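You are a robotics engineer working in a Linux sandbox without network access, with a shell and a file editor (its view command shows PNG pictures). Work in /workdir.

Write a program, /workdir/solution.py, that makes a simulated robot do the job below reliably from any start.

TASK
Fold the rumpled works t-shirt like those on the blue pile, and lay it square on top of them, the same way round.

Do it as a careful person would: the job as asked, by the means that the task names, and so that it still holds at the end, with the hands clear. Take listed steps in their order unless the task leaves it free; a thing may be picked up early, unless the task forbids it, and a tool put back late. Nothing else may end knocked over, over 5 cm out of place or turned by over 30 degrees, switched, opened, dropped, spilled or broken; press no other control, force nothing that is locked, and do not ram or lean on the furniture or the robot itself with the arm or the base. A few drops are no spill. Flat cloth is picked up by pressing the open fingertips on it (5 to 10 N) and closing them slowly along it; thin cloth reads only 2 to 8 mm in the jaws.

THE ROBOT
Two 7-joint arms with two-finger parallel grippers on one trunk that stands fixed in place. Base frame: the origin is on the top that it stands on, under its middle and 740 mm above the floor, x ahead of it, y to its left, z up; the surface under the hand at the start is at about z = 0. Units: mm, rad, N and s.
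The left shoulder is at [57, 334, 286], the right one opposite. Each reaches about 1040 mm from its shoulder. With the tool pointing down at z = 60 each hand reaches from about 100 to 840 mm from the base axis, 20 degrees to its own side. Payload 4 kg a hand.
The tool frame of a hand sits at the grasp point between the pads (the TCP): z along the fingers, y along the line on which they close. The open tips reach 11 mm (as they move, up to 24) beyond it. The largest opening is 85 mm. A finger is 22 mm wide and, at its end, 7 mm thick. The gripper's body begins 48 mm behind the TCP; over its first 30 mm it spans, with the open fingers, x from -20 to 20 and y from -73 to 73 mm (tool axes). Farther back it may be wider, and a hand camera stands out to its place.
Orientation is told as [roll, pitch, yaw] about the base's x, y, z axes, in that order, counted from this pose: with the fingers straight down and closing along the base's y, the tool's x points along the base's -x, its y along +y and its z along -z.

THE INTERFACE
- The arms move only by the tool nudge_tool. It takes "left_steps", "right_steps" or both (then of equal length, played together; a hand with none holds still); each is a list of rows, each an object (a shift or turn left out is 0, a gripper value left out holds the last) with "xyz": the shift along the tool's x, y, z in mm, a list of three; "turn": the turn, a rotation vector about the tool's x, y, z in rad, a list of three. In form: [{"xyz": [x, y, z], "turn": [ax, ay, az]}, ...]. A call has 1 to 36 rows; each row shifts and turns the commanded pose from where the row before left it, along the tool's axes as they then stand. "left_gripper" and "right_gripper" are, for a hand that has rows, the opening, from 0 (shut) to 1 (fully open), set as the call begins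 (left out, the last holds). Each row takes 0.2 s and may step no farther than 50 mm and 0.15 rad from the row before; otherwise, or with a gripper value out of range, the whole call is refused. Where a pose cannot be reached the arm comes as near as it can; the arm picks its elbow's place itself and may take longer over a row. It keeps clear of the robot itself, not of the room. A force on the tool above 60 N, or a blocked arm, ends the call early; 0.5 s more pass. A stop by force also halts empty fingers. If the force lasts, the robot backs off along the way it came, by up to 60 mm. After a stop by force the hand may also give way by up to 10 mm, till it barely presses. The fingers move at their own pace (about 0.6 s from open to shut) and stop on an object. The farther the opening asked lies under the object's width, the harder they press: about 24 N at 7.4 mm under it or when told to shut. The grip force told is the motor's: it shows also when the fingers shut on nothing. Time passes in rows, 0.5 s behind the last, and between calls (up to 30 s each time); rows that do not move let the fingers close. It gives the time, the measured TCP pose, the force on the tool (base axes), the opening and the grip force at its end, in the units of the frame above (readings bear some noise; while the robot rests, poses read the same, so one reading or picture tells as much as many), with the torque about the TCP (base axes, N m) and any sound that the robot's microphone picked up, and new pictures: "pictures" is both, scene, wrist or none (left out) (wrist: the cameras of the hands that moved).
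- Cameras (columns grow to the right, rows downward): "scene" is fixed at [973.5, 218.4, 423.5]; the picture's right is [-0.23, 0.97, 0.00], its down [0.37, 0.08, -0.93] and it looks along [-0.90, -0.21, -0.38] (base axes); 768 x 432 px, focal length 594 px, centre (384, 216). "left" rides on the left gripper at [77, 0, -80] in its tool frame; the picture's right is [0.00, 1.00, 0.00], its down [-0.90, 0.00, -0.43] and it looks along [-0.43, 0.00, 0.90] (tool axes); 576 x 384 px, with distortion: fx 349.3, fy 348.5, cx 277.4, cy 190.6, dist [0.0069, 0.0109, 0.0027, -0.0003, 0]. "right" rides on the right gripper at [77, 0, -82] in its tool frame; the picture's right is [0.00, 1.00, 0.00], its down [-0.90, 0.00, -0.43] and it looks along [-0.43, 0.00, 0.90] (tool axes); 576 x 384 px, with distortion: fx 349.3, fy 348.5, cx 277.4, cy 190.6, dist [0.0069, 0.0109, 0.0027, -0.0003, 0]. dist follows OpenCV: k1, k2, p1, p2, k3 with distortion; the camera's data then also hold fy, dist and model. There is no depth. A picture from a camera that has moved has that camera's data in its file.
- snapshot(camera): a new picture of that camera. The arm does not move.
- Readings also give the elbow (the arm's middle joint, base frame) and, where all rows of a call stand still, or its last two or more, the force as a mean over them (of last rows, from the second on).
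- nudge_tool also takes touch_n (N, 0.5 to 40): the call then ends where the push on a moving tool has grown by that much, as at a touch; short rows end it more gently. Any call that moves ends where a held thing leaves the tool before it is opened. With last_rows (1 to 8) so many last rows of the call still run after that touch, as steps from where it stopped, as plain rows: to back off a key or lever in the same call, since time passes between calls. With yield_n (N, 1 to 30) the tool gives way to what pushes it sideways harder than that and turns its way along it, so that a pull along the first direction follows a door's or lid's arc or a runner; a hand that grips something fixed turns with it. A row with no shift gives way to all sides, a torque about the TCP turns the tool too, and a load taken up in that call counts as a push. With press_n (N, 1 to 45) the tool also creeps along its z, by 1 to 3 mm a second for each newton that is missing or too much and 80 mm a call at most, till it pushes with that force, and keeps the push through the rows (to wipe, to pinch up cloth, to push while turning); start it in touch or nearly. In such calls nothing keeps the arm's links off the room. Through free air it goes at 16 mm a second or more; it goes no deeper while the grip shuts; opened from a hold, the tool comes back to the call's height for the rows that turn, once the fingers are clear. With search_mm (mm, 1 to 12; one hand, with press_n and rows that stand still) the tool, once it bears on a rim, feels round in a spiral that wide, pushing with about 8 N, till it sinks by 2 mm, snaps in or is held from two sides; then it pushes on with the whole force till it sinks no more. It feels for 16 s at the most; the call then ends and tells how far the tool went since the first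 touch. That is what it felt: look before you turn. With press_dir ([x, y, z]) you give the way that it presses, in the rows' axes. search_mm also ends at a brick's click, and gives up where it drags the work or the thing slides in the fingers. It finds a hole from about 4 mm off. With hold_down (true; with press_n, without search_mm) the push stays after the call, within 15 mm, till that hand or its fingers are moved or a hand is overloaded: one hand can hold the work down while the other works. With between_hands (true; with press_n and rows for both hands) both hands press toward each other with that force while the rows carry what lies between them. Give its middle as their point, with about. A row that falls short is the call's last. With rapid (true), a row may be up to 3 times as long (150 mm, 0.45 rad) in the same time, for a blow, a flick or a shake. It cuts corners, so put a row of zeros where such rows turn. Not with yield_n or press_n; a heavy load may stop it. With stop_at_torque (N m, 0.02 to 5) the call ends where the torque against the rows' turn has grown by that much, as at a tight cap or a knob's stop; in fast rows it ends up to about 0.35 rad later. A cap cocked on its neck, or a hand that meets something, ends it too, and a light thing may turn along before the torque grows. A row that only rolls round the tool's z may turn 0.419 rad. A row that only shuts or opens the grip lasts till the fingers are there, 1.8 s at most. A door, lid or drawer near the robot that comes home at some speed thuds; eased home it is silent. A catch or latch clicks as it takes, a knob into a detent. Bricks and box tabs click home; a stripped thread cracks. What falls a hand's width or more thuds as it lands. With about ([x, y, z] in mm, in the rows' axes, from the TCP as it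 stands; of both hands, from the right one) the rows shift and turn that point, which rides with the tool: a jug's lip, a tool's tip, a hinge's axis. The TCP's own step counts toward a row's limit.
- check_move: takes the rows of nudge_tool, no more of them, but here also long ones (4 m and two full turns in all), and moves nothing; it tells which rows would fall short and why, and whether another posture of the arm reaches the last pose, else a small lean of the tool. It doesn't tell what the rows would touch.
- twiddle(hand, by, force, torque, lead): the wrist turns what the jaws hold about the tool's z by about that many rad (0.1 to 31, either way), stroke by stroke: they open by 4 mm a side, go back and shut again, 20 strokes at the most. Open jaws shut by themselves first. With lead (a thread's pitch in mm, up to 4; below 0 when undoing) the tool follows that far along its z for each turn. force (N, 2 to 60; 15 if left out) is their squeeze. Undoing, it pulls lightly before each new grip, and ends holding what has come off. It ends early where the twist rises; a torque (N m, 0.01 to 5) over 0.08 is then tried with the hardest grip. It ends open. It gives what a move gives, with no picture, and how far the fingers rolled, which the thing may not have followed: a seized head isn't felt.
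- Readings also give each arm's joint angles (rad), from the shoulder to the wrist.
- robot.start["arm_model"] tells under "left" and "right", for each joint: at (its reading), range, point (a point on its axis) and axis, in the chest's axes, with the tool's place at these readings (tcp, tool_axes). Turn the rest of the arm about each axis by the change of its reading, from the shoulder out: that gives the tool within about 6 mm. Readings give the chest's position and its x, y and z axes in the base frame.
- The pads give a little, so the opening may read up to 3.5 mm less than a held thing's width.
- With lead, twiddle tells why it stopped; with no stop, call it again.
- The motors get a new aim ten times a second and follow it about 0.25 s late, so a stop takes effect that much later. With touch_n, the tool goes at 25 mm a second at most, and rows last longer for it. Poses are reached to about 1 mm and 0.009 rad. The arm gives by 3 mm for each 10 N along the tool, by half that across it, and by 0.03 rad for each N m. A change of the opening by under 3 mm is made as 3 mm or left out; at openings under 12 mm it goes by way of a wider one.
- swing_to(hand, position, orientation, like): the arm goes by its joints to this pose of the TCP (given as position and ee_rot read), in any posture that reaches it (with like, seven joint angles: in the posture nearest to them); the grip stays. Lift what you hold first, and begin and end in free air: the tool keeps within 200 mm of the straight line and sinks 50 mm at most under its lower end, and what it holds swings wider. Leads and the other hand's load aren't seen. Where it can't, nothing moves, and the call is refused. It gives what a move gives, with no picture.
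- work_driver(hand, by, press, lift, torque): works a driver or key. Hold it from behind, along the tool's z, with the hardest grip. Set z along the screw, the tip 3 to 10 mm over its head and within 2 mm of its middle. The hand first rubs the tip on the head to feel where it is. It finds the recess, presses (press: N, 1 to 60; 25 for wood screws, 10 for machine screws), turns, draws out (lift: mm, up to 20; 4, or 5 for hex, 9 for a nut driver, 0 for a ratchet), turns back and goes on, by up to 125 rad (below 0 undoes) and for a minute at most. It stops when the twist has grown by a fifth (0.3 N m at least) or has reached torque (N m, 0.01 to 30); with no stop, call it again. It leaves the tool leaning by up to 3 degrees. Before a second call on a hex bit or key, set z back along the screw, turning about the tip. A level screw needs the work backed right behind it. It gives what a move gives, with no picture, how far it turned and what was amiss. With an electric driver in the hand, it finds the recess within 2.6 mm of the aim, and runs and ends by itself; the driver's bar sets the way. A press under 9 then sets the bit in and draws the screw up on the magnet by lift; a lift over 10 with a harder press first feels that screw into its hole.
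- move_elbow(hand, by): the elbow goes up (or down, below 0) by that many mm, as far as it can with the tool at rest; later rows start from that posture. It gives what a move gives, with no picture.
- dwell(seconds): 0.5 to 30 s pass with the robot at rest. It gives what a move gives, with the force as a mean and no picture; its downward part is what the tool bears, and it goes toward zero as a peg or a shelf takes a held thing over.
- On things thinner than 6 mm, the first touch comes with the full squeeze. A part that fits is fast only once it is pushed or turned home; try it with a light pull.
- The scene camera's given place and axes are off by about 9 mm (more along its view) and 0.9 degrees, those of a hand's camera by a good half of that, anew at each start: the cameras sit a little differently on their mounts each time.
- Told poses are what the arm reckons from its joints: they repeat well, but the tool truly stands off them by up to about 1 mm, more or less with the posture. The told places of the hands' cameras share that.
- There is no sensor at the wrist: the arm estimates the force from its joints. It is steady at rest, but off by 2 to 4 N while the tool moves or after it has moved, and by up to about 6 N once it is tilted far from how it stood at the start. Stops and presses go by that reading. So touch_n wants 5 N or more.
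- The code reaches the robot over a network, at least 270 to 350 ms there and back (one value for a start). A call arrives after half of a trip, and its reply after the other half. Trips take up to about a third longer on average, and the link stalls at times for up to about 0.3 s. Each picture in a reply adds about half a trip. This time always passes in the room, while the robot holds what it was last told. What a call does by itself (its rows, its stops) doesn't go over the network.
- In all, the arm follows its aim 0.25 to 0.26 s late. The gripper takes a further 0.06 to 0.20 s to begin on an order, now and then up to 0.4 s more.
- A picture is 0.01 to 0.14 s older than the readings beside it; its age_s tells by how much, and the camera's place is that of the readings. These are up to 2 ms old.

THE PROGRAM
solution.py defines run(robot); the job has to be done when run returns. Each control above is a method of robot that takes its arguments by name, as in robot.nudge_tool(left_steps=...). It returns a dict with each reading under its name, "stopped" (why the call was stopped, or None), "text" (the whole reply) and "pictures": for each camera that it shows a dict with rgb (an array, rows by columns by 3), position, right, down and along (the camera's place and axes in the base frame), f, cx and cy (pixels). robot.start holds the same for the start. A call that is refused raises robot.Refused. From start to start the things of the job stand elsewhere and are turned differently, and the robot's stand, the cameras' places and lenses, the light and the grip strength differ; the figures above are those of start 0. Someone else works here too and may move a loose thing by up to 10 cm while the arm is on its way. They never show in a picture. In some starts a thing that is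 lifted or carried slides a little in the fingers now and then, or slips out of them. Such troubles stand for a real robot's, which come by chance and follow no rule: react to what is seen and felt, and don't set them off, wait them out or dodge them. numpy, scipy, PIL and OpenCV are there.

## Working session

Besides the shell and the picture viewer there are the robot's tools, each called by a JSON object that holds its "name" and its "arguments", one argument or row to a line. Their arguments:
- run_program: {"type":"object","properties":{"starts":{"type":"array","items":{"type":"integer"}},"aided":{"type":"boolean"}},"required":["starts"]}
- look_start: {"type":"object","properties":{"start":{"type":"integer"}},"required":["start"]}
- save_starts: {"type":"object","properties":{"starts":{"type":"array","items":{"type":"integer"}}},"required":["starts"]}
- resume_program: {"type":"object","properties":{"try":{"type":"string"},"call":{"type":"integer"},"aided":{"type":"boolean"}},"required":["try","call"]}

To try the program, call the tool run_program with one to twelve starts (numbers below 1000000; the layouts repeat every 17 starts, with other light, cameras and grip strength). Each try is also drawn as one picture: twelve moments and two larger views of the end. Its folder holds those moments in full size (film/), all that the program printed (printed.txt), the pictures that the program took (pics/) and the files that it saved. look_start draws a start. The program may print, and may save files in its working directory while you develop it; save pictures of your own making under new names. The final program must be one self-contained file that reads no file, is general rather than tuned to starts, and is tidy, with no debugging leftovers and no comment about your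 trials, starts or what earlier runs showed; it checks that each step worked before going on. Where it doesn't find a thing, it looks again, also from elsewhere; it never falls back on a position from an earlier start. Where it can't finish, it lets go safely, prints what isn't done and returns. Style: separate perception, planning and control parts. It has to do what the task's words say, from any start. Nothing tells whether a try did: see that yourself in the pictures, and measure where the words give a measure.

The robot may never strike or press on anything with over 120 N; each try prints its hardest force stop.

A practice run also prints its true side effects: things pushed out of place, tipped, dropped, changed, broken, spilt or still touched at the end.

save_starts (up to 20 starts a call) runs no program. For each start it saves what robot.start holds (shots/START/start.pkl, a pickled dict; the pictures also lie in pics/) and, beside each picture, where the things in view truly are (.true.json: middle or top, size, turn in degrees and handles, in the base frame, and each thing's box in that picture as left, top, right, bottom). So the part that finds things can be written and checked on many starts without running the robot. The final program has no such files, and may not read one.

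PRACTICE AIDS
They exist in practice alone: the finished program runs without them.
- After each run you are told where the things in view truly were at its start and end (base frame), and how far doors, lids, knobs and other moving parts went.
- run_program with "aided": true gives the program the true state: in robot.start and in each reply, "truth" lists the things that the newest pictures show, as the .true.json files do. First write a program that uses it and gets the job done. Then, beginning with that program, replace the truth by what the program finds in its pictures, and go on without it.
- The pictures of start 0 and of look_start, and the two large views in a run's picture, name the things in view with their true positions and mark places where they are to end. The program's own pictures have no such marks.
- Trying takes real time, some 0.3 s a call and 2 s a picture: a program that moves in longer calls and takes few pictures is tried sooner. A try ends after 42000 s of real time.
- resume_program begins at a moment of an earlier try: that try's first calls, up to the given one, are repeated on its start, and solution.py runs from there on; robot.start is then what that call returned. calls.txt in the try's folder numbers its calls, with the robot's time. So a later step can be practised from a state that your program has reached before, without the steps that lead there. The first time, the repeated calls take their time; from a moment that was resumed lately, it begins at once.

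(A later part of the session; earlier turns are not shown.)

{"name": "run_program", "arguments": {
  "starts": [0,1,3,4,7,8,9,11,12,13,14,16],
  "aided": true
}}

```text
start 0: the program ran to its end; ended at 194 s after 66 calls; force stops 0; side effects: none; picture: runs/011_start0/film.png
truly, at the start (base frame, mm): works t-shirt middle [460.0, 43.0, 12.0], its own corners (two of the hem, then the upper outer ends) [[426.0, 261.0, 2.0], [362.0, -232.0, 2.0], [508.0, 23.0, 34.0], [608.0, 26.0, 28.0]], the middle of its top edge [281.0, 155.0, 2.0], 37% lying open; folded works t-shirt middle [477.0, 524.0, 29.0], turned 91.0 degrees; folded works t-shirt middle [459.0, 519.0, 9.0], turned 89.0 degrees
truly, at the end (base frame, mm): works t-shirt middle [460.0, 43.0, 12.0], its own corners (two of the hem, then the upper outer ends) [[426.0, 261.0, 2.0], [362.0, -232.0, 2.0], [508.0, 23.0, 34.0], [608.0, 26.0, 28.0]], the middle of its top edge [281.0, 155.0, 2.0], 37% lying open
      OFF left [  -9.6 -104.9  247.6] 16.4 deg [621.3 624.2 250.3 180.9 -18.2  -0.9]
    !! right hand out of reach, approached as far as the arm can row 1 (row 1: the arm would meet the other arm; short by 25.0 mm and 0.017 rad)
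      OFF left [ 261.9 -111.9 -317.2] 32.0 deg [359.4 522.9 529.4 180.    0.  -25.5]
      OFF right [ -11.8  481.6 -160.9] 26.5 deg [ 400. -100.  350.  180.    0.    0.]
      cloth [[426, 261, 2], [362, -232, 2], [508, 23, 34], [608, 26, 28]] neck [281.0, 155.0, 2.0] top 49.0 c [460.0, 43.0, 12.0] size None

start 1: the program ran to its end; ended at 178 s after 64 calls; force stops 0; side effects: none; picture: runs/011_start1/film.png
truly, at the start (base frame, mm): works t-shirt middle [313.0, 13.0, 12.0], its own corners (two of the hem, then the upper outer ends) [[217.0, 211.0, 2.0], [298.0, -279.0, 2.0], [364.0, 7.0, 34.0], [459.0, 39.0, 28.0]], the middle of its top edge [109.0, 68.0, 2.0], 37% lying open; folded works t-shirt middle [377.0, 474.0, 29.0], turned 91.0 degrees; folded works t-shirt middle [359.0, 469.0, 9.0], turned 89.0 degrees
truly, at the end (base frame, mm): works t-shirt middle [313.0, 13.0, 12.0], its own corners (two of the hem, then the upper outer ends) [[217.0, 211.0, 2.0], [298.0, -279.0, 2.0], [364.0, 7.0, 34.0], [459.0, 39.0, 28.0]], the middle of its top edge [109.0, 68.0, 2.0], 37% lying open
    !! right hand out of reach, approached as far as the arm can row 3 (row 3: joint 6 at its end (1 is at the shoulder); short by 29.0 mm and 0.017 rad)
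      OFF left [-0.6 -0.9 69.7] 0.3 deg [293.1 474.  530.8 180.    0.  -22. ]
      OFF right [ 14.  -48.4  70.8] 1.3 deg [296.5   0.  530.2 180.    0.  -23.4]
      cloth [[217, 211, 2], [298, -279, 2], [364, 7, 34], [459, 39, 28]] neck [109.0, 68.0, 2.0] top 49.0 c [313.0, 13.0, 12.0] size None

start 3: the program ran to its end; ended at 174 s after 65 calls; force stops 0; side effects: none; picture: runs/011_start3/film.png
truly, at the start (base frame, mm): works t-shirt middle [476.0, -84.0, 12.0], its own corners (two of the hem, then the upper outer ends) [[431.0, 132.0, 2.0], [390.0, -364.0, 2.0], [524.0, -102.0, 34.0], [624.0, -95.0, 28.0]], the middle of its top edge [292.0, 20.0, 2.0], 37% lying open; folded works t-shirt middle [477.0, 374.0, 29.0], turned 91.0 degrees; folded works t-shirt middle [459.0, 369.0, 9.0], turned 89.0 degrees
truly, at the end (base frame, mm): works t-shirt middle [476.0, -84.0, 12.0], its own corners (two of the hem, then the upper outer ends) [[431.0, 132.0, 2.0], [390.0, -364.0, 2.0], [524.0, -102.0, 34.0], [624.0, -95.0, 28.0]], the middle of its top edge [292.0, 20.0, 2.0], 37% lying open
    !! stops so far 3
      OFF left [241.3 -66.3  29.5] 22.9 deg [359.2 374.3 529.4 180.    0.  -25.5]
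      OFF right [-13.7 315.1 158.3] 36.7 deg [ 400. -100.  350.  180.    0.    0.]
Not done: the shirt is not folded on the pile; an arm was held up on its way
Not done: the shirt is not folded on the pile; an arm was held up on its way

start 4: the program ran to its end; ended at 171 s after 65 calls; force stops 0; side effects: none; picture: runs/011_start4/film.png
truly, at the start (base frame, mm): works t-shirt middle [325.0, -102.0, 12.0], its own corners (two of the hem, then the upper outer ends) [[245.0, 103.0, 2.0], [288.0, -393.0, 2.0], [376.0, -112.0, 34.0], [473.0, -88.0, 28.0]], the middle of its top edge [126.0, -32.0, 2.0], 37% lying open; folded works t-shirt middle [377.0, 374.0, 29.0], turned 91.0 degrees; folded works t-shirt middle [359.0, 369.0, 9.0], turned 89.0 degrees
truly, at the end (base frame, mm): works t-shirt middle [325.0, -102.0, 12.0], its own corners (two of the hem, then the upper outer ends) [[245.0, 103.0, 2.0], [288.0, -393.0, 2.0], [376.0, -112.0, 34.0], [473.0, -88.0, 28.0]], the middle of its top edge [126.0, -32.0, 2.0], 37% lying open
    !! stops so far 3
      OFF right [-0.4 10.8 -0.5] 0.1 deg [288.4 266.5 185.  180.8 -25.2  -0.1]
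    !! stops so far 3
      OFF right [-0.2 10.3 -1. ] 0.3 deg [ 400. -100.  350.  180.    0.    0.]
      OFF right [-0.2 10.3 -1. ] 0.3 deg [ 400. -100.  350.  180.    0.    0.]

start 7: the program ran to its end; ended at 179 s after 64 calls; force stops 0; side effects: none; picture: runs/011_start7/film.png
truly, at the start (base frame, mm): works t-shirt middle [316.0, -66.0, 12.0], its own corners (two of the hem, then the upper outer ends) [[233.0, 138.0, 2.0], [282.0, -357.0, 2.0], [366.0, -75.0, 34.0], [463.0, -50.0, 28.0]], the middle of its top edge [116.0, 2.0, 2.0], 37% lying open; folded works t-shirt middle [377.0, 374.0, 29.0], turned 91.0 degrees; folded works t-shirt middle [359.0, 369.0, 9.0], turned 89.0 degrees
truly, at the end (base frame, mm): works t-shirt middle [316.0, -66.0, 12.0], its own corners (two of the hem, then the upper outer ends) [[233.0, 138.0, 2.0], [282.0, -357.0, 2.0], [366.0, -75.0, 34.0], [463.0, -50.0, 28.0]], the middle of its top edge [116.0, 2.0, 2.0], 37% lying open
    !! left hand out of reach, approached as far as the arm can row 14 (row 14: the arm would meet the other arm; short by 9.0 mm and 0.017 rad)
      OFF left [ 0.4  8.4 -0.4] 0.7 deg [523.3 278.9  95.  180.7 -22.6  -0.1]
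      OFF left [-0.1 10.6  0.2] 1.0 deg [523.4 269.3 185.  180.7 -22.6  -0.1]
      OFF left [-0.1 16.  -2.7] 0.7 deg [292.9 373.5 530.9 180.    0.  -21.9]
      cloth [[233, 138, 2], [282, -357, 2], [366, -75, 34], [463, -50, 28]] neck [116.0, 2.0, 2.0] top 49.0 c [316.0, -66.0, 12.0] size None

start 8: the program ran to its end; ended at 179 s after 66 calls; force stops 0; side effects: none; picture: runs/011_start8/film.png
truly, at the start (base frame, mm): works t-shirt middle [492.0, -51.0, 12.0], its own corners (two of the hem, then the upper outer ends) [[408.0, 153.0, 2.0], [459.0, -342.0, 2.0], [542.0, -60.0, 34.0], [639.0, -34.0, 28.0]], the middle of its top edge [292.0, 17.0, 2.0], 36% lying open; folded works t-shirt middle [476.0, 424.0, 29.0], turned 91.0 degrees; folded works t-shirt middle [459.0, 419.0, 9.0], turned 89.0 degrees
truly, at the end (base frame, mm): works t-shirt middle [492.0, -51.0, 12.0], its own corners (two of the hem, then the upper outer ends) [[408.0, 153.0, 2.0], [459.0, -342.0, 2.0], [542.0, -60.0, 34.0], [639.0, -34.0, 28.0]], the middle of its top edge [292.0, 17.0, 2.0], 36% lying open
      OFF right [ -0.3   4.9 -84.1] 0.3 deg [386.4 376.3 601.6 180.8 -51.6  -3.6]
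    !! left hand out of reach, approached as far as the arm can row 2 (row 2: joint 1, 6 at its end (1 is at the shoulder); short by 39.0 mm and 0.017 rad)
      OFF left [239.3 -65.2  32.6] 8.4 deg [358.6 424.  529.4 180.    0.  -25.5]
      OFF right [-13.4 366.9 125.8] 42.7 deg [ 400. -100.  350.  180.    0.    0.]
      cloth [[408, 153, 2], [459, -342, 2], [542, -60, 34], [639, -34, 28]] neck [292.0, 17.0, 2.0] top 49.0 c [492.0, -51.0, 12.0] size None

start 9: the program ran to its end; ended at 185 s after 63 calls; force stops 0; side effects: none; picture: runs/011_start9/film.png
truly, at the start (base frame, mm): works t-shirt middle [366.0, 43.0, 12.0], its own corners (two of the hem, then the upper outer ends) [[263.0, 238.0, 2.0], [362.0, -250.0, 2.0], [418.0, 39.0, 34.0], [512.0, 74.0, 28.0]], the middle of its top edge [161.0, 91.0, 2.0], 37% lying open; folded works t-shirt middle [376.0, 524.0, 29.0], turned 91.0 degrees; folded works t-shirt middle [359.0, 519.0, 9.0], turned 89.0 degrees
truly, at the end (base frame, mm): works t-shirt middle [366.0, 43.0, 12.0], its own corners (two of the hem, then the upper outer ends) [[263.0, 238.0, 2.0], [362.0, -250.0, 2.0], [418.0, 39.0, 34.0], [512.0, 74.0, 28.0]], the middle of its top edge [161.0, 91.0, 2.0], 37% lying open
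    !! right hand out of reach, approached as far as the arm can row 3 (row 3: joint 6 at its end (1 is at the shoulder); short by 28.0 mm and 0.017 rad)
      OFF left [ 0.4 -1.8 70.3] 0.3 deg [293.  524.3 530.9 180.    0.  -21.9]
      OFF right [ 12.7 -48.1  70.4] 1.6 deg [296.5   0.  530.2 180.    0.  -23.4]
      cloth [[263, 238, 2], [362, -250, 2], [418, 39, 34], [512, 74, 28]] neck [161.0, 91.0, 2.0] top 49.0 c [366.0, 43.0, 12.0] size None

start 11: the program ran to its end; ended at 176 s after 62 calls; force stops 0; side effects: none; picture: runs/011_start11/film.png
truly, at the start (base frame, mm): works t-shirt middle [353.0, -70.0, 12.0], its own corners (two of the hem, then the upper outer ends) [[312.0, 146.0, 2.0], [261.0, -349.0, 2.0], [400.0, -89.0, 34.0], [500.0, -84.0, 28.0]], the middle of its top edge [170.0, 36.0, 2.0], 37% lying open; folded works t-shirt middle [377.0, 374.0, 29.0], turned 91.0 degrees; folded works t-shirt middle [359.0, 369.0, 9.0], turned 89.0 degrees
truly, at the end (base frame, mm): works t-shirt middle [353.0, -70.0, 12.0], its own corners (two of the hem, then the upper outer ends) [[312.0, 146.0, 2.0], [261.0, -349.0, 2.0], [400.0, -89.0, 34.0], [500.0, -84.0, 28.0]], the middle of its top edge [170.0, 36.0, 2.0], 37% lying open
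    !! left hand out of reach, approached as far as the arm can row 1 (row 1: the arm would meet the other arm; short by 29.0 mm and 0.035 rad)
    !! right hand out of reach, approached as far as the arm can row 1 (row 1: the arm would meet the other arm; short by 17.0 mm and 0.017 rad)
      OFF right [   0.6 -155.8  293.5] 5.3 deg [285.  471.1 250.4 180.7 -35.3  -0.8]
      OFF left [  -8.4 -149.7  298.2] 26.8 deg [520.  474.  250.4 180.7  -4.6  -0.6]
      cloth [[312, 146, 2], [261, -349, 2], [400, -89, 34], [500, -84, 28]] neck [170.0, 36.0, 2.0] top 49.0 c [353.0, -70.0, 12.0] size None

start 12: the program ran to its end; ended at 179 s after 63 calls; force stops 0; side effects: none; picture: runs/011_start12/film.png
truly, at the start (base frame, mm): works t-shirt middle [347.0, 38.0, 12.0], its own corners (two of the hem, then the upper outer ends) [[217.0, 216.0, 2.0], [383.0, -253.0, 2.0], [398.0, 41.0, 34.0], [486.0, 89.0, 28.0]], the middle of its top edge [137.0, 56.0, 2.0], 37% lying open; folded works t-shirt middle [427.0, 474.0, 29.0], turned 91.0 degrees; folded works t-shirt middle [409.0, 469.0, 9.0], turned 89.0 degrees
truly, at the end (base frame, mm): works t-shirt middle [347.0, 38.0, 12.0], its own corners (two of the hem, then the upper outer ends) [[217.0, 216.0, 2.0], [383.0, -253.0, 2.0], [398.0, 41.0, 34.0], [486.0, 89.0, 28.0]], the middle of its top edge [137.0, 56.0, 2.0], 37% lying open
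      OFF left [  -7.2 -207.7  163.7] 18.6 deg [571.1 584.8 390.4 180.9 -10.9  -3.1]
    !! left hand out of reach, approached as far as the arm can row 1 (row 1: the arm would meet the other arm; short by 26.0 mm and 0.035 rad)
      OFF right [   2.1 -178.4  289.9] 0.7 deg [334.3 574.  250.8 180.9 -52.4  -2.6]
      OFF left [  -9.4 -195.9  301.4] 21.1 deg [571.2 577.8 250.8 180.9 -13.1  -0.6]
      cloth [[217, 216, 2], [383, -253, 2], [398, 41, 34], [486, 89, 28]] neck [137.0, 56.0, 2.0] top 49.0 c [347.0, 38.0, 12.0] size None

start 13: the program ran to its end; ended at 178 s after 63 calls; force stops 0; side effects: none; picture: runs/011_start13/film.png
truly, at the start (base frame, mm): works t-shirt middle [370.0, 29.0, 12.0], its own corners (two of the hem, then the upper outer ends) [[242.0, 209.0, 2.0], [405.0, -261.0, 2.0], [421.0, 32.0, 34.0], [510.0, 79.0, 28.0]], the middle of its top edge [160.0, 49.0, 2.0], 37% lying open; folded works t-shirt middle [427.0, 474.0, 29.0], turned 91.0 degrees; folded works t-shirt middle [409.0, 469.0, 9.0], turned 89.0 degrees
truly, at the end (base frame, mm): works t-shirt middle [370.0, 29.0, 12.0], its own corners (two of the hem, then the upper outer ends) [[242.0, 209.0, 2.0], [405.0, -261.0, 2.0], [421.0, 32.0, 34.0], [510.0, 79.0, 28.0]], the middle of its top edge [160.0, 49.0, 2.0], 37% lying open
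    !! stops so far 1
    !! stops so far 1
    !! stops so far 1
    !! stops so far 1
      cloth [[242, 209, 2], [405, -261, 2], [421, 32, 34], [510, 79, 28]] neck [160.0, 49.0, 2.0] top 49.0 c [370.0, 29.0, 12.0] size None

start 14: the program ran to its end; ended at 185 s after 63 calls; force stops 0; side effects: none; picture: runs/011_start14/film.png
truly, at the start (base frame, mm): works t-shirt middle [399.0, -7.0, 12.0], its own corners (two of the hem, then the upper outer ends) [[361.0, 210.0, 2.0], [304.0, -284.0, 2.0], [446.0, -27.0, 34.0], [547.0, -23.0, 28.0]], the middle of its top edge [218.0, 102.0, 2.0], 37% lying open; folded works t-shirt middle [427.0, 474.0, 29.0], turned 91.0 degrees; folded works t-shirt middle [409.0, 469.0, 9.0], turned 89.0 degrees
truly, at the end (base frame, mm): works t-shirt middle [399.0, -7.0, 12.0], its own corners (two of the hem, then the upper outer ends) [[361.0, 210.0, 2.0], [304.0, -284.0, 2.0], [446.0, -27.0, 34.0], [547.0, -23.0, 28.0]], the middle of its top edge [218.0, 102.0, 2.0], 37% lying open
      OFF left [  -7.8 -201.1  161.6] 17.9 deg [572.7 581.1 389.5 180.8 -10.4  -3.2]
    !! left hand out of reach, approached as far as the arm can row 3 (row 3: the arm would meet the other arm; short by 32.0 mm and 0.035 rad)
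      OFF right [   1.4 -126.8  246.9] 3.0 deg [335.8 571.3 249.9 180.8 -52.   -2.6]
      OFF left [  -8.8 -147.3  265.3] 17.3 deg [572.8 574.4 249.9 180.8 -12.9  -0.6]
      cloth [[361, 210, 2], [304, -284, 2], [446, -27, 34], [547, -23, 28]] neck [218.0, 102.0, 2.0] top 49.0 c [399.0, -7.0, 12.0] size None

start 16: the program ran to its end; ended at 182 s after 63 calls; force stops 0; side effects: none; picture: runs/011_start16/film.png
truly, at the start (base frame, mm): works t-shirt middle [415.0, -66.0, 12.0], its own corners (two of the hem, then the upper outer ends) [[385.0, 152.0, 2.0], [311.0, -340.0, 2.0], [462.0, -88.0, 34.0], [562.0, -87.0, 28.0]], the middle of its top edge [238.0, 49.0, 2.0], 37% lying open; folded works t-shirt middle [427.0, 424.0, 29.0], turned 91.0 degrees; folded works t-shirt middle [409.0, 419.0, 9.0], turned 89.0 degrees
truly, at the end (base frame, mm): works t-shirt middle [415.0, -66.0, 12.0], its own corners (two of the hem, then the upper outer ends) [[385.0, 152.0, 2.0], [311.0, -340.0, 2.0], [462.0, -88.0, 34.0], [562.0, -87.0, 28.0]], the middle of its top edge [238.0, 49.0, 2.0], 37% lying open
    !! stops so far 3
      OFF right [-0.4 10.1 -1. ] 0.5 deg [336.4 317.9 185.  180.8 -25.9  -0.2]
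    !! stops so far 3
      OFF right [ 0.1  8.8 -5. ] 0.6 deg [ 400. -100.  350.  180.    0.    0.]
      OFF right [ 0.1  8.8 -5. ] 0.6 deg [ 400. -100.  350.  180.    0.    0.]
```

```bash
cd /workdir && cut -c1-210 runs/011_start0/log.txt | grep -v cloth | sed 's/ [0-9][0-9]:[0-9][0-9]:[0-9][0-9] //; s/ F[-0-9]* w[0-9.]*//g' | tail -n +8
```

```text
7 travel.move[7] t=34.6 | l [342, 521, 565] e[28, 303, 705] | r [306, -80, 578] e[65, -334, 707]
      panel z30 deg 0.8 collar 304 fold 662 len 358 left 654 right 378 w 276 neck 514 logo [545.1 517.3] full 0.95 True
8 travel.move[6] t=40.8 | l [342, 522, 634] e[59, 337, 707] | r [295, -46, 634] e[33, -227, 693]
    !! right hand out of reach, approached as far as the arm can row 3 (row 3: joint 6 at its end (1 is at the shoulder); short by 27.0 mm and 0.017 rad)
      OFF left [-1.4 -1.3 70.6] 0.4 deg [359.4 523.3 529.4 180.    0.  -25.5]
      OFF right [ 13.3 -45.8  68.6] 1.9 deg [296.5   0.  530.2 180.    0.  -23.4]
9 travel.move[3] t=42.5 | l [343, 523, 564] e[30, 306, 705] | r [281, 1, 565] e[19, -235, 694]
      panel z30 deg 0.8 collar 304 fold 662 len 358 left 653 right 377 w 276 neck 514 logo [545.3 517.1] full 0.95 True
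10 travel.move[5] t=44.2 | l [343, 523, 634] e[61, 339, 707] | r [284, 3, 615] e[39, -196, 684]
    !! right hand out of reach, approached as far as the arm can row 2 (row 2: joint 6 at its end (1 is at the shoulder); short by 20.0 mm and 0.0 rad)
      OFF left [ 0.3 -0.2 70.1] 0.2 deg [359.4 523.2 529.4 180.    0.  -25.5]
      OFF right [ -8.5 -11.6  51.2] 1.8 deg [308.7  15.  529.4 180.    0.  -25.5]
11 travel.move[3] t=45.9 | l [342, 523, 564] e[29, 306, 705] | r [293, 15, 564] e[23, -225, 692]
      panel z30 deg 0.9 collar 305 fold 664 len 358 left 652 right 376 w 276 neck 513 logo [546.7 515.5] full 0.95 True
hem Hem(corners={'left': array([425.1, 258.9]), 'right': array([ 362., -228.])}, across=array([0.1, 1. ]), width=np.float64(490.92461103898614)) True
rim [290. 172.]
12 move[10] t=49.1 | l [342, 524, 564] e[29, 306, 705] | r [287, 137, 190] e[64, -57, 606]
13 move[6] t=51.4 | l [342, 523, 564] e[29, 306, 705] | r [287, 137, 133] e[70, -37, 588]
14 [4] t=53.6 | l [342, 523, 564] e[29, 306, 705] | r [287, 137, 133] e[70, -37, 588]
15 move[11] t=57.4 | l [342, 524, 564] e[29, 306, 705] | r [574, 101, 135] e[295, -40, 480]
16 [6] t=59.8 | l [342, 523, 564] e[29, 306, 705] | r [574, 100, 224] e[306, -62, 497]
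17 travel.move[11] t=63.6 | l [343, 523, 563] e[29, 306, 705] | r [307, 16, 563] e[31, -221, 691]
18 move[14] t=67.4 | l [437, 239, 134] e[243, 351, 664] | r [380, -212, 133] e[287, -459, 616]
19 travel.move[4] t=69.6 | l [437, 240, 134] e[242, 351, 664] | r [379, -212, 133] e[285, -456, 618]
20 pinch.move[5] t=71.8 | l [437, 240, 134] e[242, 351, 664] | r [379, -212, 133] e[285, -456, 618]
21 pinch[4] t=74.0 | l [437, 240, 134] e[242, 351, 664] | r [379, -212, 133] e[285, -456, 618]
      grips [436.8 240.2 -17.   82.6   0.    0. ] [ 378.1 -212.9  -17.   262.6    0.     0. ]
22 move[7] t=76.4 | l [420, 222, 176] e[182, 342, 689] | r [380, -230, 174] e[229, -467, 646]
      pose [423.4 222.1 136.4  85.2  -5.6  -0. ] [ 381.5 -231.2  136.4  265.2    5.5   -0. ]
23 move[7] t=78.6 | l [388, 186, 357] e[40, 335, 706] | r [381, -267, 357] e[126, -520, 655]
      pose [396.7 186.  319.3  88.3 -13.5  -0.1] [ 388.3 -267.8  319.3  268.2   13.2   -0. ]
24 move[7] t=80.8 | l [379, 178, 543] e[7, 336, 703] | r [379, -277, 543] e[99, -500, 669]
      pose [394.3 177.  507.7  90.  -24.4  -0.4] [ 394.3 -277.   507.7  270.    23.7   -0.2]
25 move[7] t=83.1 | l [376, 179, 728] e[66, 336, 707] | r [376, -276, 727] e[78, -410, 699]
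      pose [400.  177.  698.   90.  -40.4  -2.4] [ 400.  -277.   698.   270.    39.3   -0.8]
26 move[6] t=86.0 | l [236, 181, 726] e[-72, 355, 684] | r [237, -278, 725] e[-30, -449, 679]
      pose [262.8 177.  698.   90.  -45.1  -3.7] [ 262.8 -277.   698.   270.    44.9   -1.4]
27 move[7] t=89.1 | l [386, 179, 592] e[23, 341, 705] | r [387, -276, 592] e[9, -405, 697]
      pose [403.7 177.  557.1  90.  -27.8  -0.7] [ 403.7 -277.   557.1  270.    27.6   -0.2]
28 move[7] t=91.3 | l [534, 178, 454] e[172, 323, 691] | r [534, -277, 453] e[137, -278, 696]
      pose [544.6 177.  416.2  90.  -16.6  -0.1] [ 544.6 -277.   416.2  270.    16.3   -0. ]
29 move[6] t=93.4 | l [593, 177, 309] e[261, 316, 655] | r [595, -277, 309] e[234, -233, 656]
      pose [600.  177.  271.8  90.   -9.9  -0. ] [ 600.  -277.   271.8  270.     9.4    0. ]
30 move[7] t=96.4 | l [459, 177, 194] e[213, 320, 678] | r [461, -276, 193] e[179, -242, 680]
      pose [462.4 177.  154.9  90.   -5.   -0. ] [ 462.4 -277.   154.9  270.     4.3    0.1]
31 move[6] t=98.4 | l [349, 176, 134] e[191, 313, 686] | r [351, -277, 133] e[153, -252, 689]
      pose [349.4 177.   95.   90.   -1.4  -0. ] [ 349.4 -277.    95.   270.     0.4    0.5]
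32 move[5] t=100.3 | l [323, 176, 134] e[179, 313, 689] | r [326, -277, 132] e[139, -260, 693]
      pose [323.2 177.   95.   90.   -0.6  -0. ] [ 323.2 -277.    95.   270.    -0.5    0.8]
33 [6] t=102.9 | l [312, 177, 224] e[97, 332, 705] | r [316, -277, 223] e[63, -337, 707]
34 travel.move[13] t=106.5 | l [343, 524, 564] e[21, 314, 705] | r [283, -51, 564] e[73, -319, 706]
      panel z8 deg -0.0 collar 222 fold 586 len 364 left 196 right -296 w 492 neck -50 logo None full 0.90 True
35 travel.move[21] t=112.8 | l [351, -302, 135] e[277, 4, 440] | r [560, -283, 134] e[302, -278, 626]
36 pinch.move[5] t=115.2 | l [351, -302, 135] e[277, 4, 440] | r [560, -283, 135] e[302, -278, 626]
37 pinch[4] t=117.5 | l [351, -302, 135] e[277, 4, 440] | r [560, -283, 134] e[302, -278, 626]
      grips [ 350.  -300.5  -24.5  180.     0.     0. ] [ 558.  -283.   -15.2  180.     0.     0. ]
38 move[7] t=120.0 | l [351, -252, 172] e[310, 81, 515] | r [560, -243, 171] e[288, -290, 637]
      pose [ 350.  -254.4  132.   180.     4.3   -0. ] [ 558.  -238.9  132.   180.    -7.2   -0. ]
39 move[7] t=123.0 | l [351, -156, 341] e[285, 207, 619] | r [559, -162, 339] e[246, -295, 662]
      pose [ 350.  -162.3  302.3  180.    10.4   -0.1] [ 558.  -150.8  302.3  180.   -17.3   -0.3]
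40 move[7] t=125.2 | l [350, -36, 488] e[218, 330, 676] | r [558, -61, 484] e[257, -287, 655]
      pose [350.  -48.6 450.7 180.   18.5  -0.7] [558.  -42.1 450.7 180.  -30.6  -1.5]
41 move[7] t=127.5 | l [347, 92, 626] e[130, 396, 696] | r [553, 45, 616] e[255, -278, 655]
      pose [350.   72.3 591.7 180.   30.3  -3.6] [558.   73.6 591.7 180.  -49.7  -7.6]
42 move[3] t=129.0 | l [347, 124, 660] e[121, 409, 695] | r [552, 72, 648] e[247, -273, 658]
      pose [350.  102.5 627.  180.   34.1  -5.5] [558.  102.5 627.  180.  -54.6 -10.4]
43 move[6] t=131.1 | l [349, -22, 628] e[209, 318, 679] | r [554, -69, 621] e[251, -322, 661]
      pose [350.  -40.4 594.1 180.   29.2  -2.8] [558.  -40.4 594.1 180.  -47.1  -6.9]
44 move[7] t=134.1 | l [350, -160, 500] e[258, 192, 631] | r [558, -190, 496] e[255, -335, 659]
      pose [ 350.  -172.1  462.4  180.    18.3   -0.6] [ 558.  -172.1  462.4  180.   -29.1   -1.3]
45 move[6] t=136.9 | l [350, -149, 364] e[283, 218, 625] | r [558, -168, 362] e[243, -303, 664]
      pose [ 350.  -156.2  324.8  180.    11.4   -0.1] [ 558.  -156.2  324.8  180.   -18.    -0.3]
46 move[7] t=139.2 | l [351, -17, 237] e[277, 306, 645] | r [559, -27, 236] e[284, -211, 621]
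      pose [350.  -20.9 198.  180.    6.1  -0. ] [558.  -20.9 198.  180.   -9.6  -0.1]
47 move[6] t=141.2 | l [351, 97, 134] e[288, 348, 639] | r [560, 94, 134] e[316, -105, 533]
      pose [350.   96.1  95.  180.    2.2  -0. ] [558.   96.1  95.  180.   -3.5  -0. ]
48 move[5] t=143.1 | l [350, 151, 134] e[268, 380, 648] | r [559, 151, 133] e[325, -63, 474]
      pose [350.  151.5  95.  180.    0.6  -0. ] [558.  151.5  95.  180.   -0.9  -0. ]
49 [6] t=146.6 | l [350, 161, 224] e[200, 402, 676] | r [558, 159, 224] e[345, -58, 434]
50 travel.move[12] t=150.8 | l [343, 523, 564] e[-23, 552, 634] | r [282, 0, 565] e[74, -266, 701]
      panel z12 deg -0.0 collar 222 fold 586 len 364 left 190 right -196 w 386 neck -52 logo [463. -55.] full 0.96 True
51 travel.move[19] t=155.8 | l [552, -180, 134] e[279, 4, 438] | r [316, -181, 133] e[131, -243, 691]
52 pinch.move[5] t=157.6 | l [552, -181, 135] e[305, 13, 415] | r [316, -181, 133] e[133, -242, 691]
53 pinch[4] t=159.8 | l [552, -181, 135] e[305, 13, 415] | r [316, -181, 133] e[133, -242, 691]
      grips [ 314.  -180.   -12.8  180.     0.     0. ] [ 551.  -180.   -12.8  180.     0.     0. ]
54 move[7] t=162.4 | l [561, -122, 164] e[273, 19, 474] | r [324, -126, 162] e[125, -252, 694]
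      pose [ 559.6 -121.3  123.5  180.3    0.7   -0.6] [ 322.6 -121.7  123.5  180.3   -6.    -0. ]
55 move[7] t=164.7 | l [576, -5, 309] e[277, 86, 552] | r [341, -14, 307] e[102, -273, 701]
      pose [576.7  -3.8 269.8 180.7  -0.8  -1.3] [339.8  -5.1 269.8 180.7 -14.4  -0. ]
56 move[7] t=167.0 | l [594, 139, 439] e[280, 157, 600] | r [362, 122, 434] e[128, -223, 687]
      pose [597.9 141.2 400.3 180.9  -3.6  -7. ] [360.9 138.8 400.3 180.9 -26.3  -0.3]
57 move[7] t=169.2 | l [607, 288, 561] e[238, 232, 655] | r [383, 265, 553] e[179, -158, 651]
      pose [620.5 295.4 525.7 180.9 -12.7 -22.1] [383.5 291.8 525.7 180.9 -44.2  -1.5]
58 move[3] t=170.6 | l [610, 324, 590] e[230, 239, 660] | r [389, 301, 581] e[189, -144, 640]
      pose [626.1 334.  557.  180.9 -16.3 -26.2] [389.1 330.  557.  180.9 -49.9  -2.3]
59 move[6] t=173.7 | l [611, 455, 584] e[247, 295, 662] | r [385, 449, 550] e[197, -82, 597]
    !! left hand out of reach, approached as far as the arm can row 5 (row 5: the arm would meet the other arm; short by 24.0 mm and 0.052 rad)
      OFF right [  0.2 -10.4  10.2] 0.5 deg [386.4 493.4 523.6 180.9 -65.2  -3.8]
      OFF left [ -1.1 -27.6  27.6] 4.4 deg [623.4 497.3 523.6 180.9 -23.6 -17.8]
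      pose [623.9 466.  554.9 180.9 -23.6 -22.5] [386.6 483.  534.  180.9 -64.8  -4. ]
60 move[8] t=175.1 | l [611, 468, 571] e[253, 297, 659] | r [385, 467, 531] e[201, -70, 585]
    !! left hand out of reach, approached as far as the arm can row 2 (row 2: the arm would meet the other arm; short by 15.0 mm and 0.017 rad)
      OFF right [   5.3 -123.6  133.3] 13.4 deg [384.2 627.1 389.9 180.9 -78.   -8.4]
      OFF left [  -7.5 -149.7  145. ] 16.1 deg [621.2 631.  389.9 180.9 -19.8  -4.5]
      pose [623.8 475.2 545.8 180.9 -23.5 -21.2] [386.3 501.6 515.4 180.9 -65.7  -3.9]
61 move[11] t=176.6 | l [611, 507, 534] e[272, 294, 648] | r [382, 517, 479] e[197, -49, 567]
    !! left hand out of reach, approached as far as the arm can row 3 (row 3: the arm would meet the other arm; short by 22.0 mm and 0.035 rad)
      OFF right [  1.3 -68.2 213.7] 5.8 deg [384.3 620.2 250.3 180.9 -66.1  -6. ]
      OFF left [  -9.6 -104.9  247.6] 16.4 deg [621.3 624.2 250.3 180.9 -18.2  -0.9]
      pose [623.2 505.8 515.1 180.9 -22.8 -18.2] [385.4 553.1 463.9 180.9 -71.5  -6.6]
62 move[12] t=179.8 | l [624, 508, 160] e[383, 222, 534] | r [385, 494, 151] e[220, 27, 442]
      pose [623.  523.1 125.5 180.9 -20.   -0.2] [386.  519.2 125.5 180.9 -41.2  -1.3]
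63 move[5] t=182.2 | l [626, 412, 130] e[363, 162, 526] | r [387, 407, 126] e[205, 16, 476]
      pose [624.5 428.9  95.  180.9 -23.7  -0.1] [387.5 425.   95.  180.9 -27.8  -0.7]
64 [6] t=186.5 | l [626, 402, 219] e[332, 222, 589] | r [388, 397, 216] e[202, -2, 507]
65 travel.move[13] t=188.8 | l [605, 411, 246] e[300, 230, 617] | r [388, 382, 227] e[199, -9, 520]
    !! right hand out of reach, approached as far as the arm can row 1 (row 1: the arm would meet the other arm; short by 25.0 mm and 0.017 rad)
      OFF left [ 261.9 -111.9 -317.2] 32.0 deg [359.4 522.9 529.4 180.    0.  -25.5]
      OFF right [ -11.8  481.6 -160.9] 26.5 deg [ 400. -100.  350.  180.    0.    0.]
66 travel.move[12] t=193.6 | l [344, 523, 564] e[-18, 362, 698] | r [401, -100, 388] e[120, -240, 693]
```

```bash
cd /workdir && for k in 1 3 4 7 8 9 11 12 13 14 16; do echo == $k; awk '/^[0-9]+ /{last=$0} /NOT STILL/{print} /^hem|^rim/{next} /!! (left|right)/{ if(n<2){print last; print $0}; n++ } /^[0-9]+ .*(stop|block)/{ if(m<1) print; m++}' runs/011_start$k/log.txt | sed 's/ [0-9][0-9]:[0-9][0-9]:[0-9][0-9] //; s/ F[-0-9]* w[0-9.]*//g; s/hand out of reach, approached as far as the arm can row [0-9]*//' | cut -c1-190; done; grep -h "^hem\|^rim" runs/011_start*/log.txt | cut -c1-170 | paste - - | sed 's/array//g; s/hem Hem(corners=//' | cut -c1-150
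```

```text
== 1
8 travel.move[6] t=41.1 | l [278, 473, 636] e[2, 315, 702] | r [295, -48, 636] e[39, -232, 695]
    !! right  (row 3: joint 6 at its end (1 is at the shoulder); short by 29.0 mm and 0.017 rad)
== 3
8 travel.move[6] t=40.9 | l [345, 374, 634] e[7, 271, 699] | r [295, -48, 638] e[37, -231, 694]
    !! right  (row 3: joint 6 at its end (1 is at the shoulder); short by 29.0 mm and 0.017 rad)
10 travel.move[6] t=44.4 | l [342, 375, 634] e[4, 272, 699] | r [288, -33, 627] e[35, -222, 692]
    !! right  (row 2: joint 6 at its end (1 is at the shoulder); short by 7.0 mm and 0.0 rad)
61 move[14] t=168.1stopped in row 1 (left hand): the arm was blocked (arm near the other arm); the commanded pose is now the measured one | l [608, 301, 584] e[286, 299, 640] | r [386, 266, 
== 4
8 travel.move[6] t=40.0 | l [279, 373, 636] e[-25, 267, 693] | r [295, -50, 638] e[35, -232, 695]
    !! right  (row 3: joint 6 at its end (1 is at the shoulder); short by 29.0 mm and 0.017 rad)
10 travel.move[6] t=43.2 | l [278, 374, 636] e[-24, 271, 694] | r [278, -25, 614] e[32, -222, 692]
    !! right  (row 2: joint 6 at its end (1 is at the shoulder); short by 30.0 mm and 0.035 rad)
60 move[8] t=159.8stopped in row 1 (left hand): the arm was blocked (arm near the other arm); the commanded pose is now the measured one | l [511, 336, 581] e[193, 303, 685] | r [285, 294, 5
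== 7
8 travel.move[6] t=40.7 | l [278, 374, 636] e[-25, 267, 693] | r [294, -46, 635] e[34, -229, 694]
    !! right  (row 3: joint 6 at its end (1 is at the shoulder); short by 28.0 mm and 0.017 rad)
57 move[6] t=163.4 | l [512, 316, 590] e[193, 302, 684] | r [285, 269, 584] e[135, -151, 659]
    !! left  (row 4: the arm would meet the other arm; short by 11.0 mm and 0.0 rad)
== 8
8 travel.move[6] t=41.7 | l [341, 424, 634] e[15, 291, 702] | r [296, -49, 636] e[35, -233, 695]
    !! right  (row 3: joint 6 at its end (1 is at the shoulder); short by 29.0 mm and 0.017 rad)
10 travel.move[6] t=44.9 | l [343, 424, 634] e[17, 293, 703] | r [286, -19, 620] e[34, -209, 688]
    !! right  (row 2: joint 6 at its end (1 is at the shoulder); short by 15.0 mm and 0.0 rad)
== 9
8 travel.move[6] t=43.8 | l [279, 522, 636] e[-7, 384, 698] | r [294, -48, 636] e[34, -230, 694]
    !! right  (row 3: joint 6 at its end (1 is at the shoulder); short by 28.0 mm and 0.017 rad)
== 11
8 travel.move[6] t=41.1 | l [278, 372, 636] e[-27, 269, 693] | r [296, -48, 635] e[34, -231, 694]
    !! right  (row 3: joint 6 at its end (1 is at the shoulder); short by 29.0 mm and 0.017 rad)
56 move[6] t=159.8 | l [512, 314, 590] e[190, 302, 685] | r [285, 276, 585] e[139, -150, 658]
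    !! left  (row 4: the arm would meet the other arm; short by 12.0 mm and 0.017 rad)
== 12
8 travel.move[6] t=39.2 | l [292, 475, 634] e[28, 280, 702] | r [301, -59, 630] e[70, -273, 703]
    !! right  (row 2: joint 6 at its end (1 is at the shoulder); short by 6.0 mm and 0.0 rad)
24 move[7] t=80.2 | l [278, 182, 726] e[36, 387, 702] | r [273, -279, 726] e[-49, -406, 685]
    !! left  (row 5: joint 3, 6 at its end (1 is at the shoulder); short by 5.0 mm and 0.0 rad)
== 13
8 travel.move[6] t=38.8 | l [294, 473, 633] e[14, 290, 702] | r [301, -61, 629] e[72, -274, 703]
    !! right  (row 2: joint 6 at its end (1 is at the shoulder); short by 7.0 mm and 0.0 rad)
57 move[6] t=159.1stopped in row 4 (left hand): the arm was blocked (arm near the other arm); the commanded pose is now the measured one | l [562, 331, 590] e[210, 285, 677] | r [336, 302, 5
58 move[9] t=160.5 | l [564, 372, 570] e[219, 299, 675] | r [337, 377, 547] e[180, -118, 629]
    !! left  (row 3: the arm would meet the other arm; short by 37.0 mm and 0.052 rad)
== 14
8 travel.move[6] t=41.5 | l [293, 472, 634] e[19, 286, 702] | r [296, -48, 634] e[33, -229, 694]
    !! right  (row 3: joint 6 at its end (1 is at the shoulder); short by 29.0 mm and 0.017 rad)
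57 move[6] t=167.8 | l [562, 368, 592] e[208, 300, 679] | r [336, 330, 580] e[155, -125, 641]
    !! right  (row 3: the arm would meet the other arm; short by 9.0 mm and 0.017 rad)
== 16
8 travel.move[6] t=42.6 | l [293, 424, 634] e[1, 260, 697] | r [296, -48, 635] e[35, -229, 694]
    !! right  (row 3: joint 6 at its end (1 is at the shoulder); short by 29.0 mm and 0.017 rad)
57 move[6] t=167.0stopped in row 4 (left hand): the arm was blocked (arm near the other arm); the commanded pose is now the measured one | l [562, 310, 592] e[226, 293, 671] | r [336, 275, 5
57 move[6] t=167.0stopped in row 4 (left hand): the arm was blocked (arm near the other arm); the commanded pose is now the measured one | l [562, 310, 592] e[226, 293, 671] | r [336, 275, 5
    !! left  (row 4: the arm would meet the other arm; short by 33.0 mm and 0.035 rad)
{'left': ([425.1, 258.9]), 'right': ([ 362., -228.])}, across=([0.1, 1. ]), width=np.float64(490.92461103898614)) True	rim [290. 172.]
{'left': ([217.8, 208.7]), 'right': ([ 298.5, -275.3])}, across=([-0.2,  1. ]), width=np.float64(490.7016654958704)) True	rim [114.  86.]
{'left': ([313.4, 145.1]), 'right': ([ 262., -344.])}, across=([0.1, 1. ]), width=np.float64(491.7438952342639)) True	rim [182.  52.]
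{'left': ([216.9, 215.6]), 'right': ([ 383.1, -249. ])}, across=([-0.3,  0.9]), width=np.float64(493.47945367349797)) True	rim [138.  76.]
{'left': ([243.3, 208.5]), 'right': ([ 403., -257.])}, across=([-0.3,  0.9]), width=np.float64(492.1136326074965)) True	rim [162.  70.]
{'left': ([364. , 205.9]), 'right': ([ 308., -280.])}, across=([0.1, 1. ]), width=np.float64(489.08438582368586)) True	rim [232. 116.]
{'left': ([384.1, 149.9]), 'right': ([ 314., -336.])}, across=([0.1, 1. ]), width=np.float64(490.9172244872697)) True	rim [250.  64.]
{'left': ([430.7, 127.1]), 'right': ([ 391.4, -361.2])}, across=([0.1, 1. ]), width=np.float64(489.83690578725555)) True	rim [300.  32.]
{'left': ([248., 100.]), 'right': ([ 286.5, -390.2])}, across=([-0.1,  1. ]), width=np.float64(491.66958382559335)) True	rim [136. -14.]
{'left': ([236., 136.]), 'right': ([ 284.2, -354.2])}, across=([-0.1,  1. ]), width=np.float64(492.58683650509766)) True	rim [126.  22.]
{'left': ([408., 152.]), 'right': ([ 458.6, -336.9])}, across=([-0.1,  1. ]), width=np.float64(491.5463760186095)) True	rim [298.  36.]
{'left': ([264.9, 234.6]), 'right': ([ 363.2, -247. ])}, across=([-0.2,  1. ]), width=np.float64(491.51592721197534)) True	rim [166. 106.]
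```

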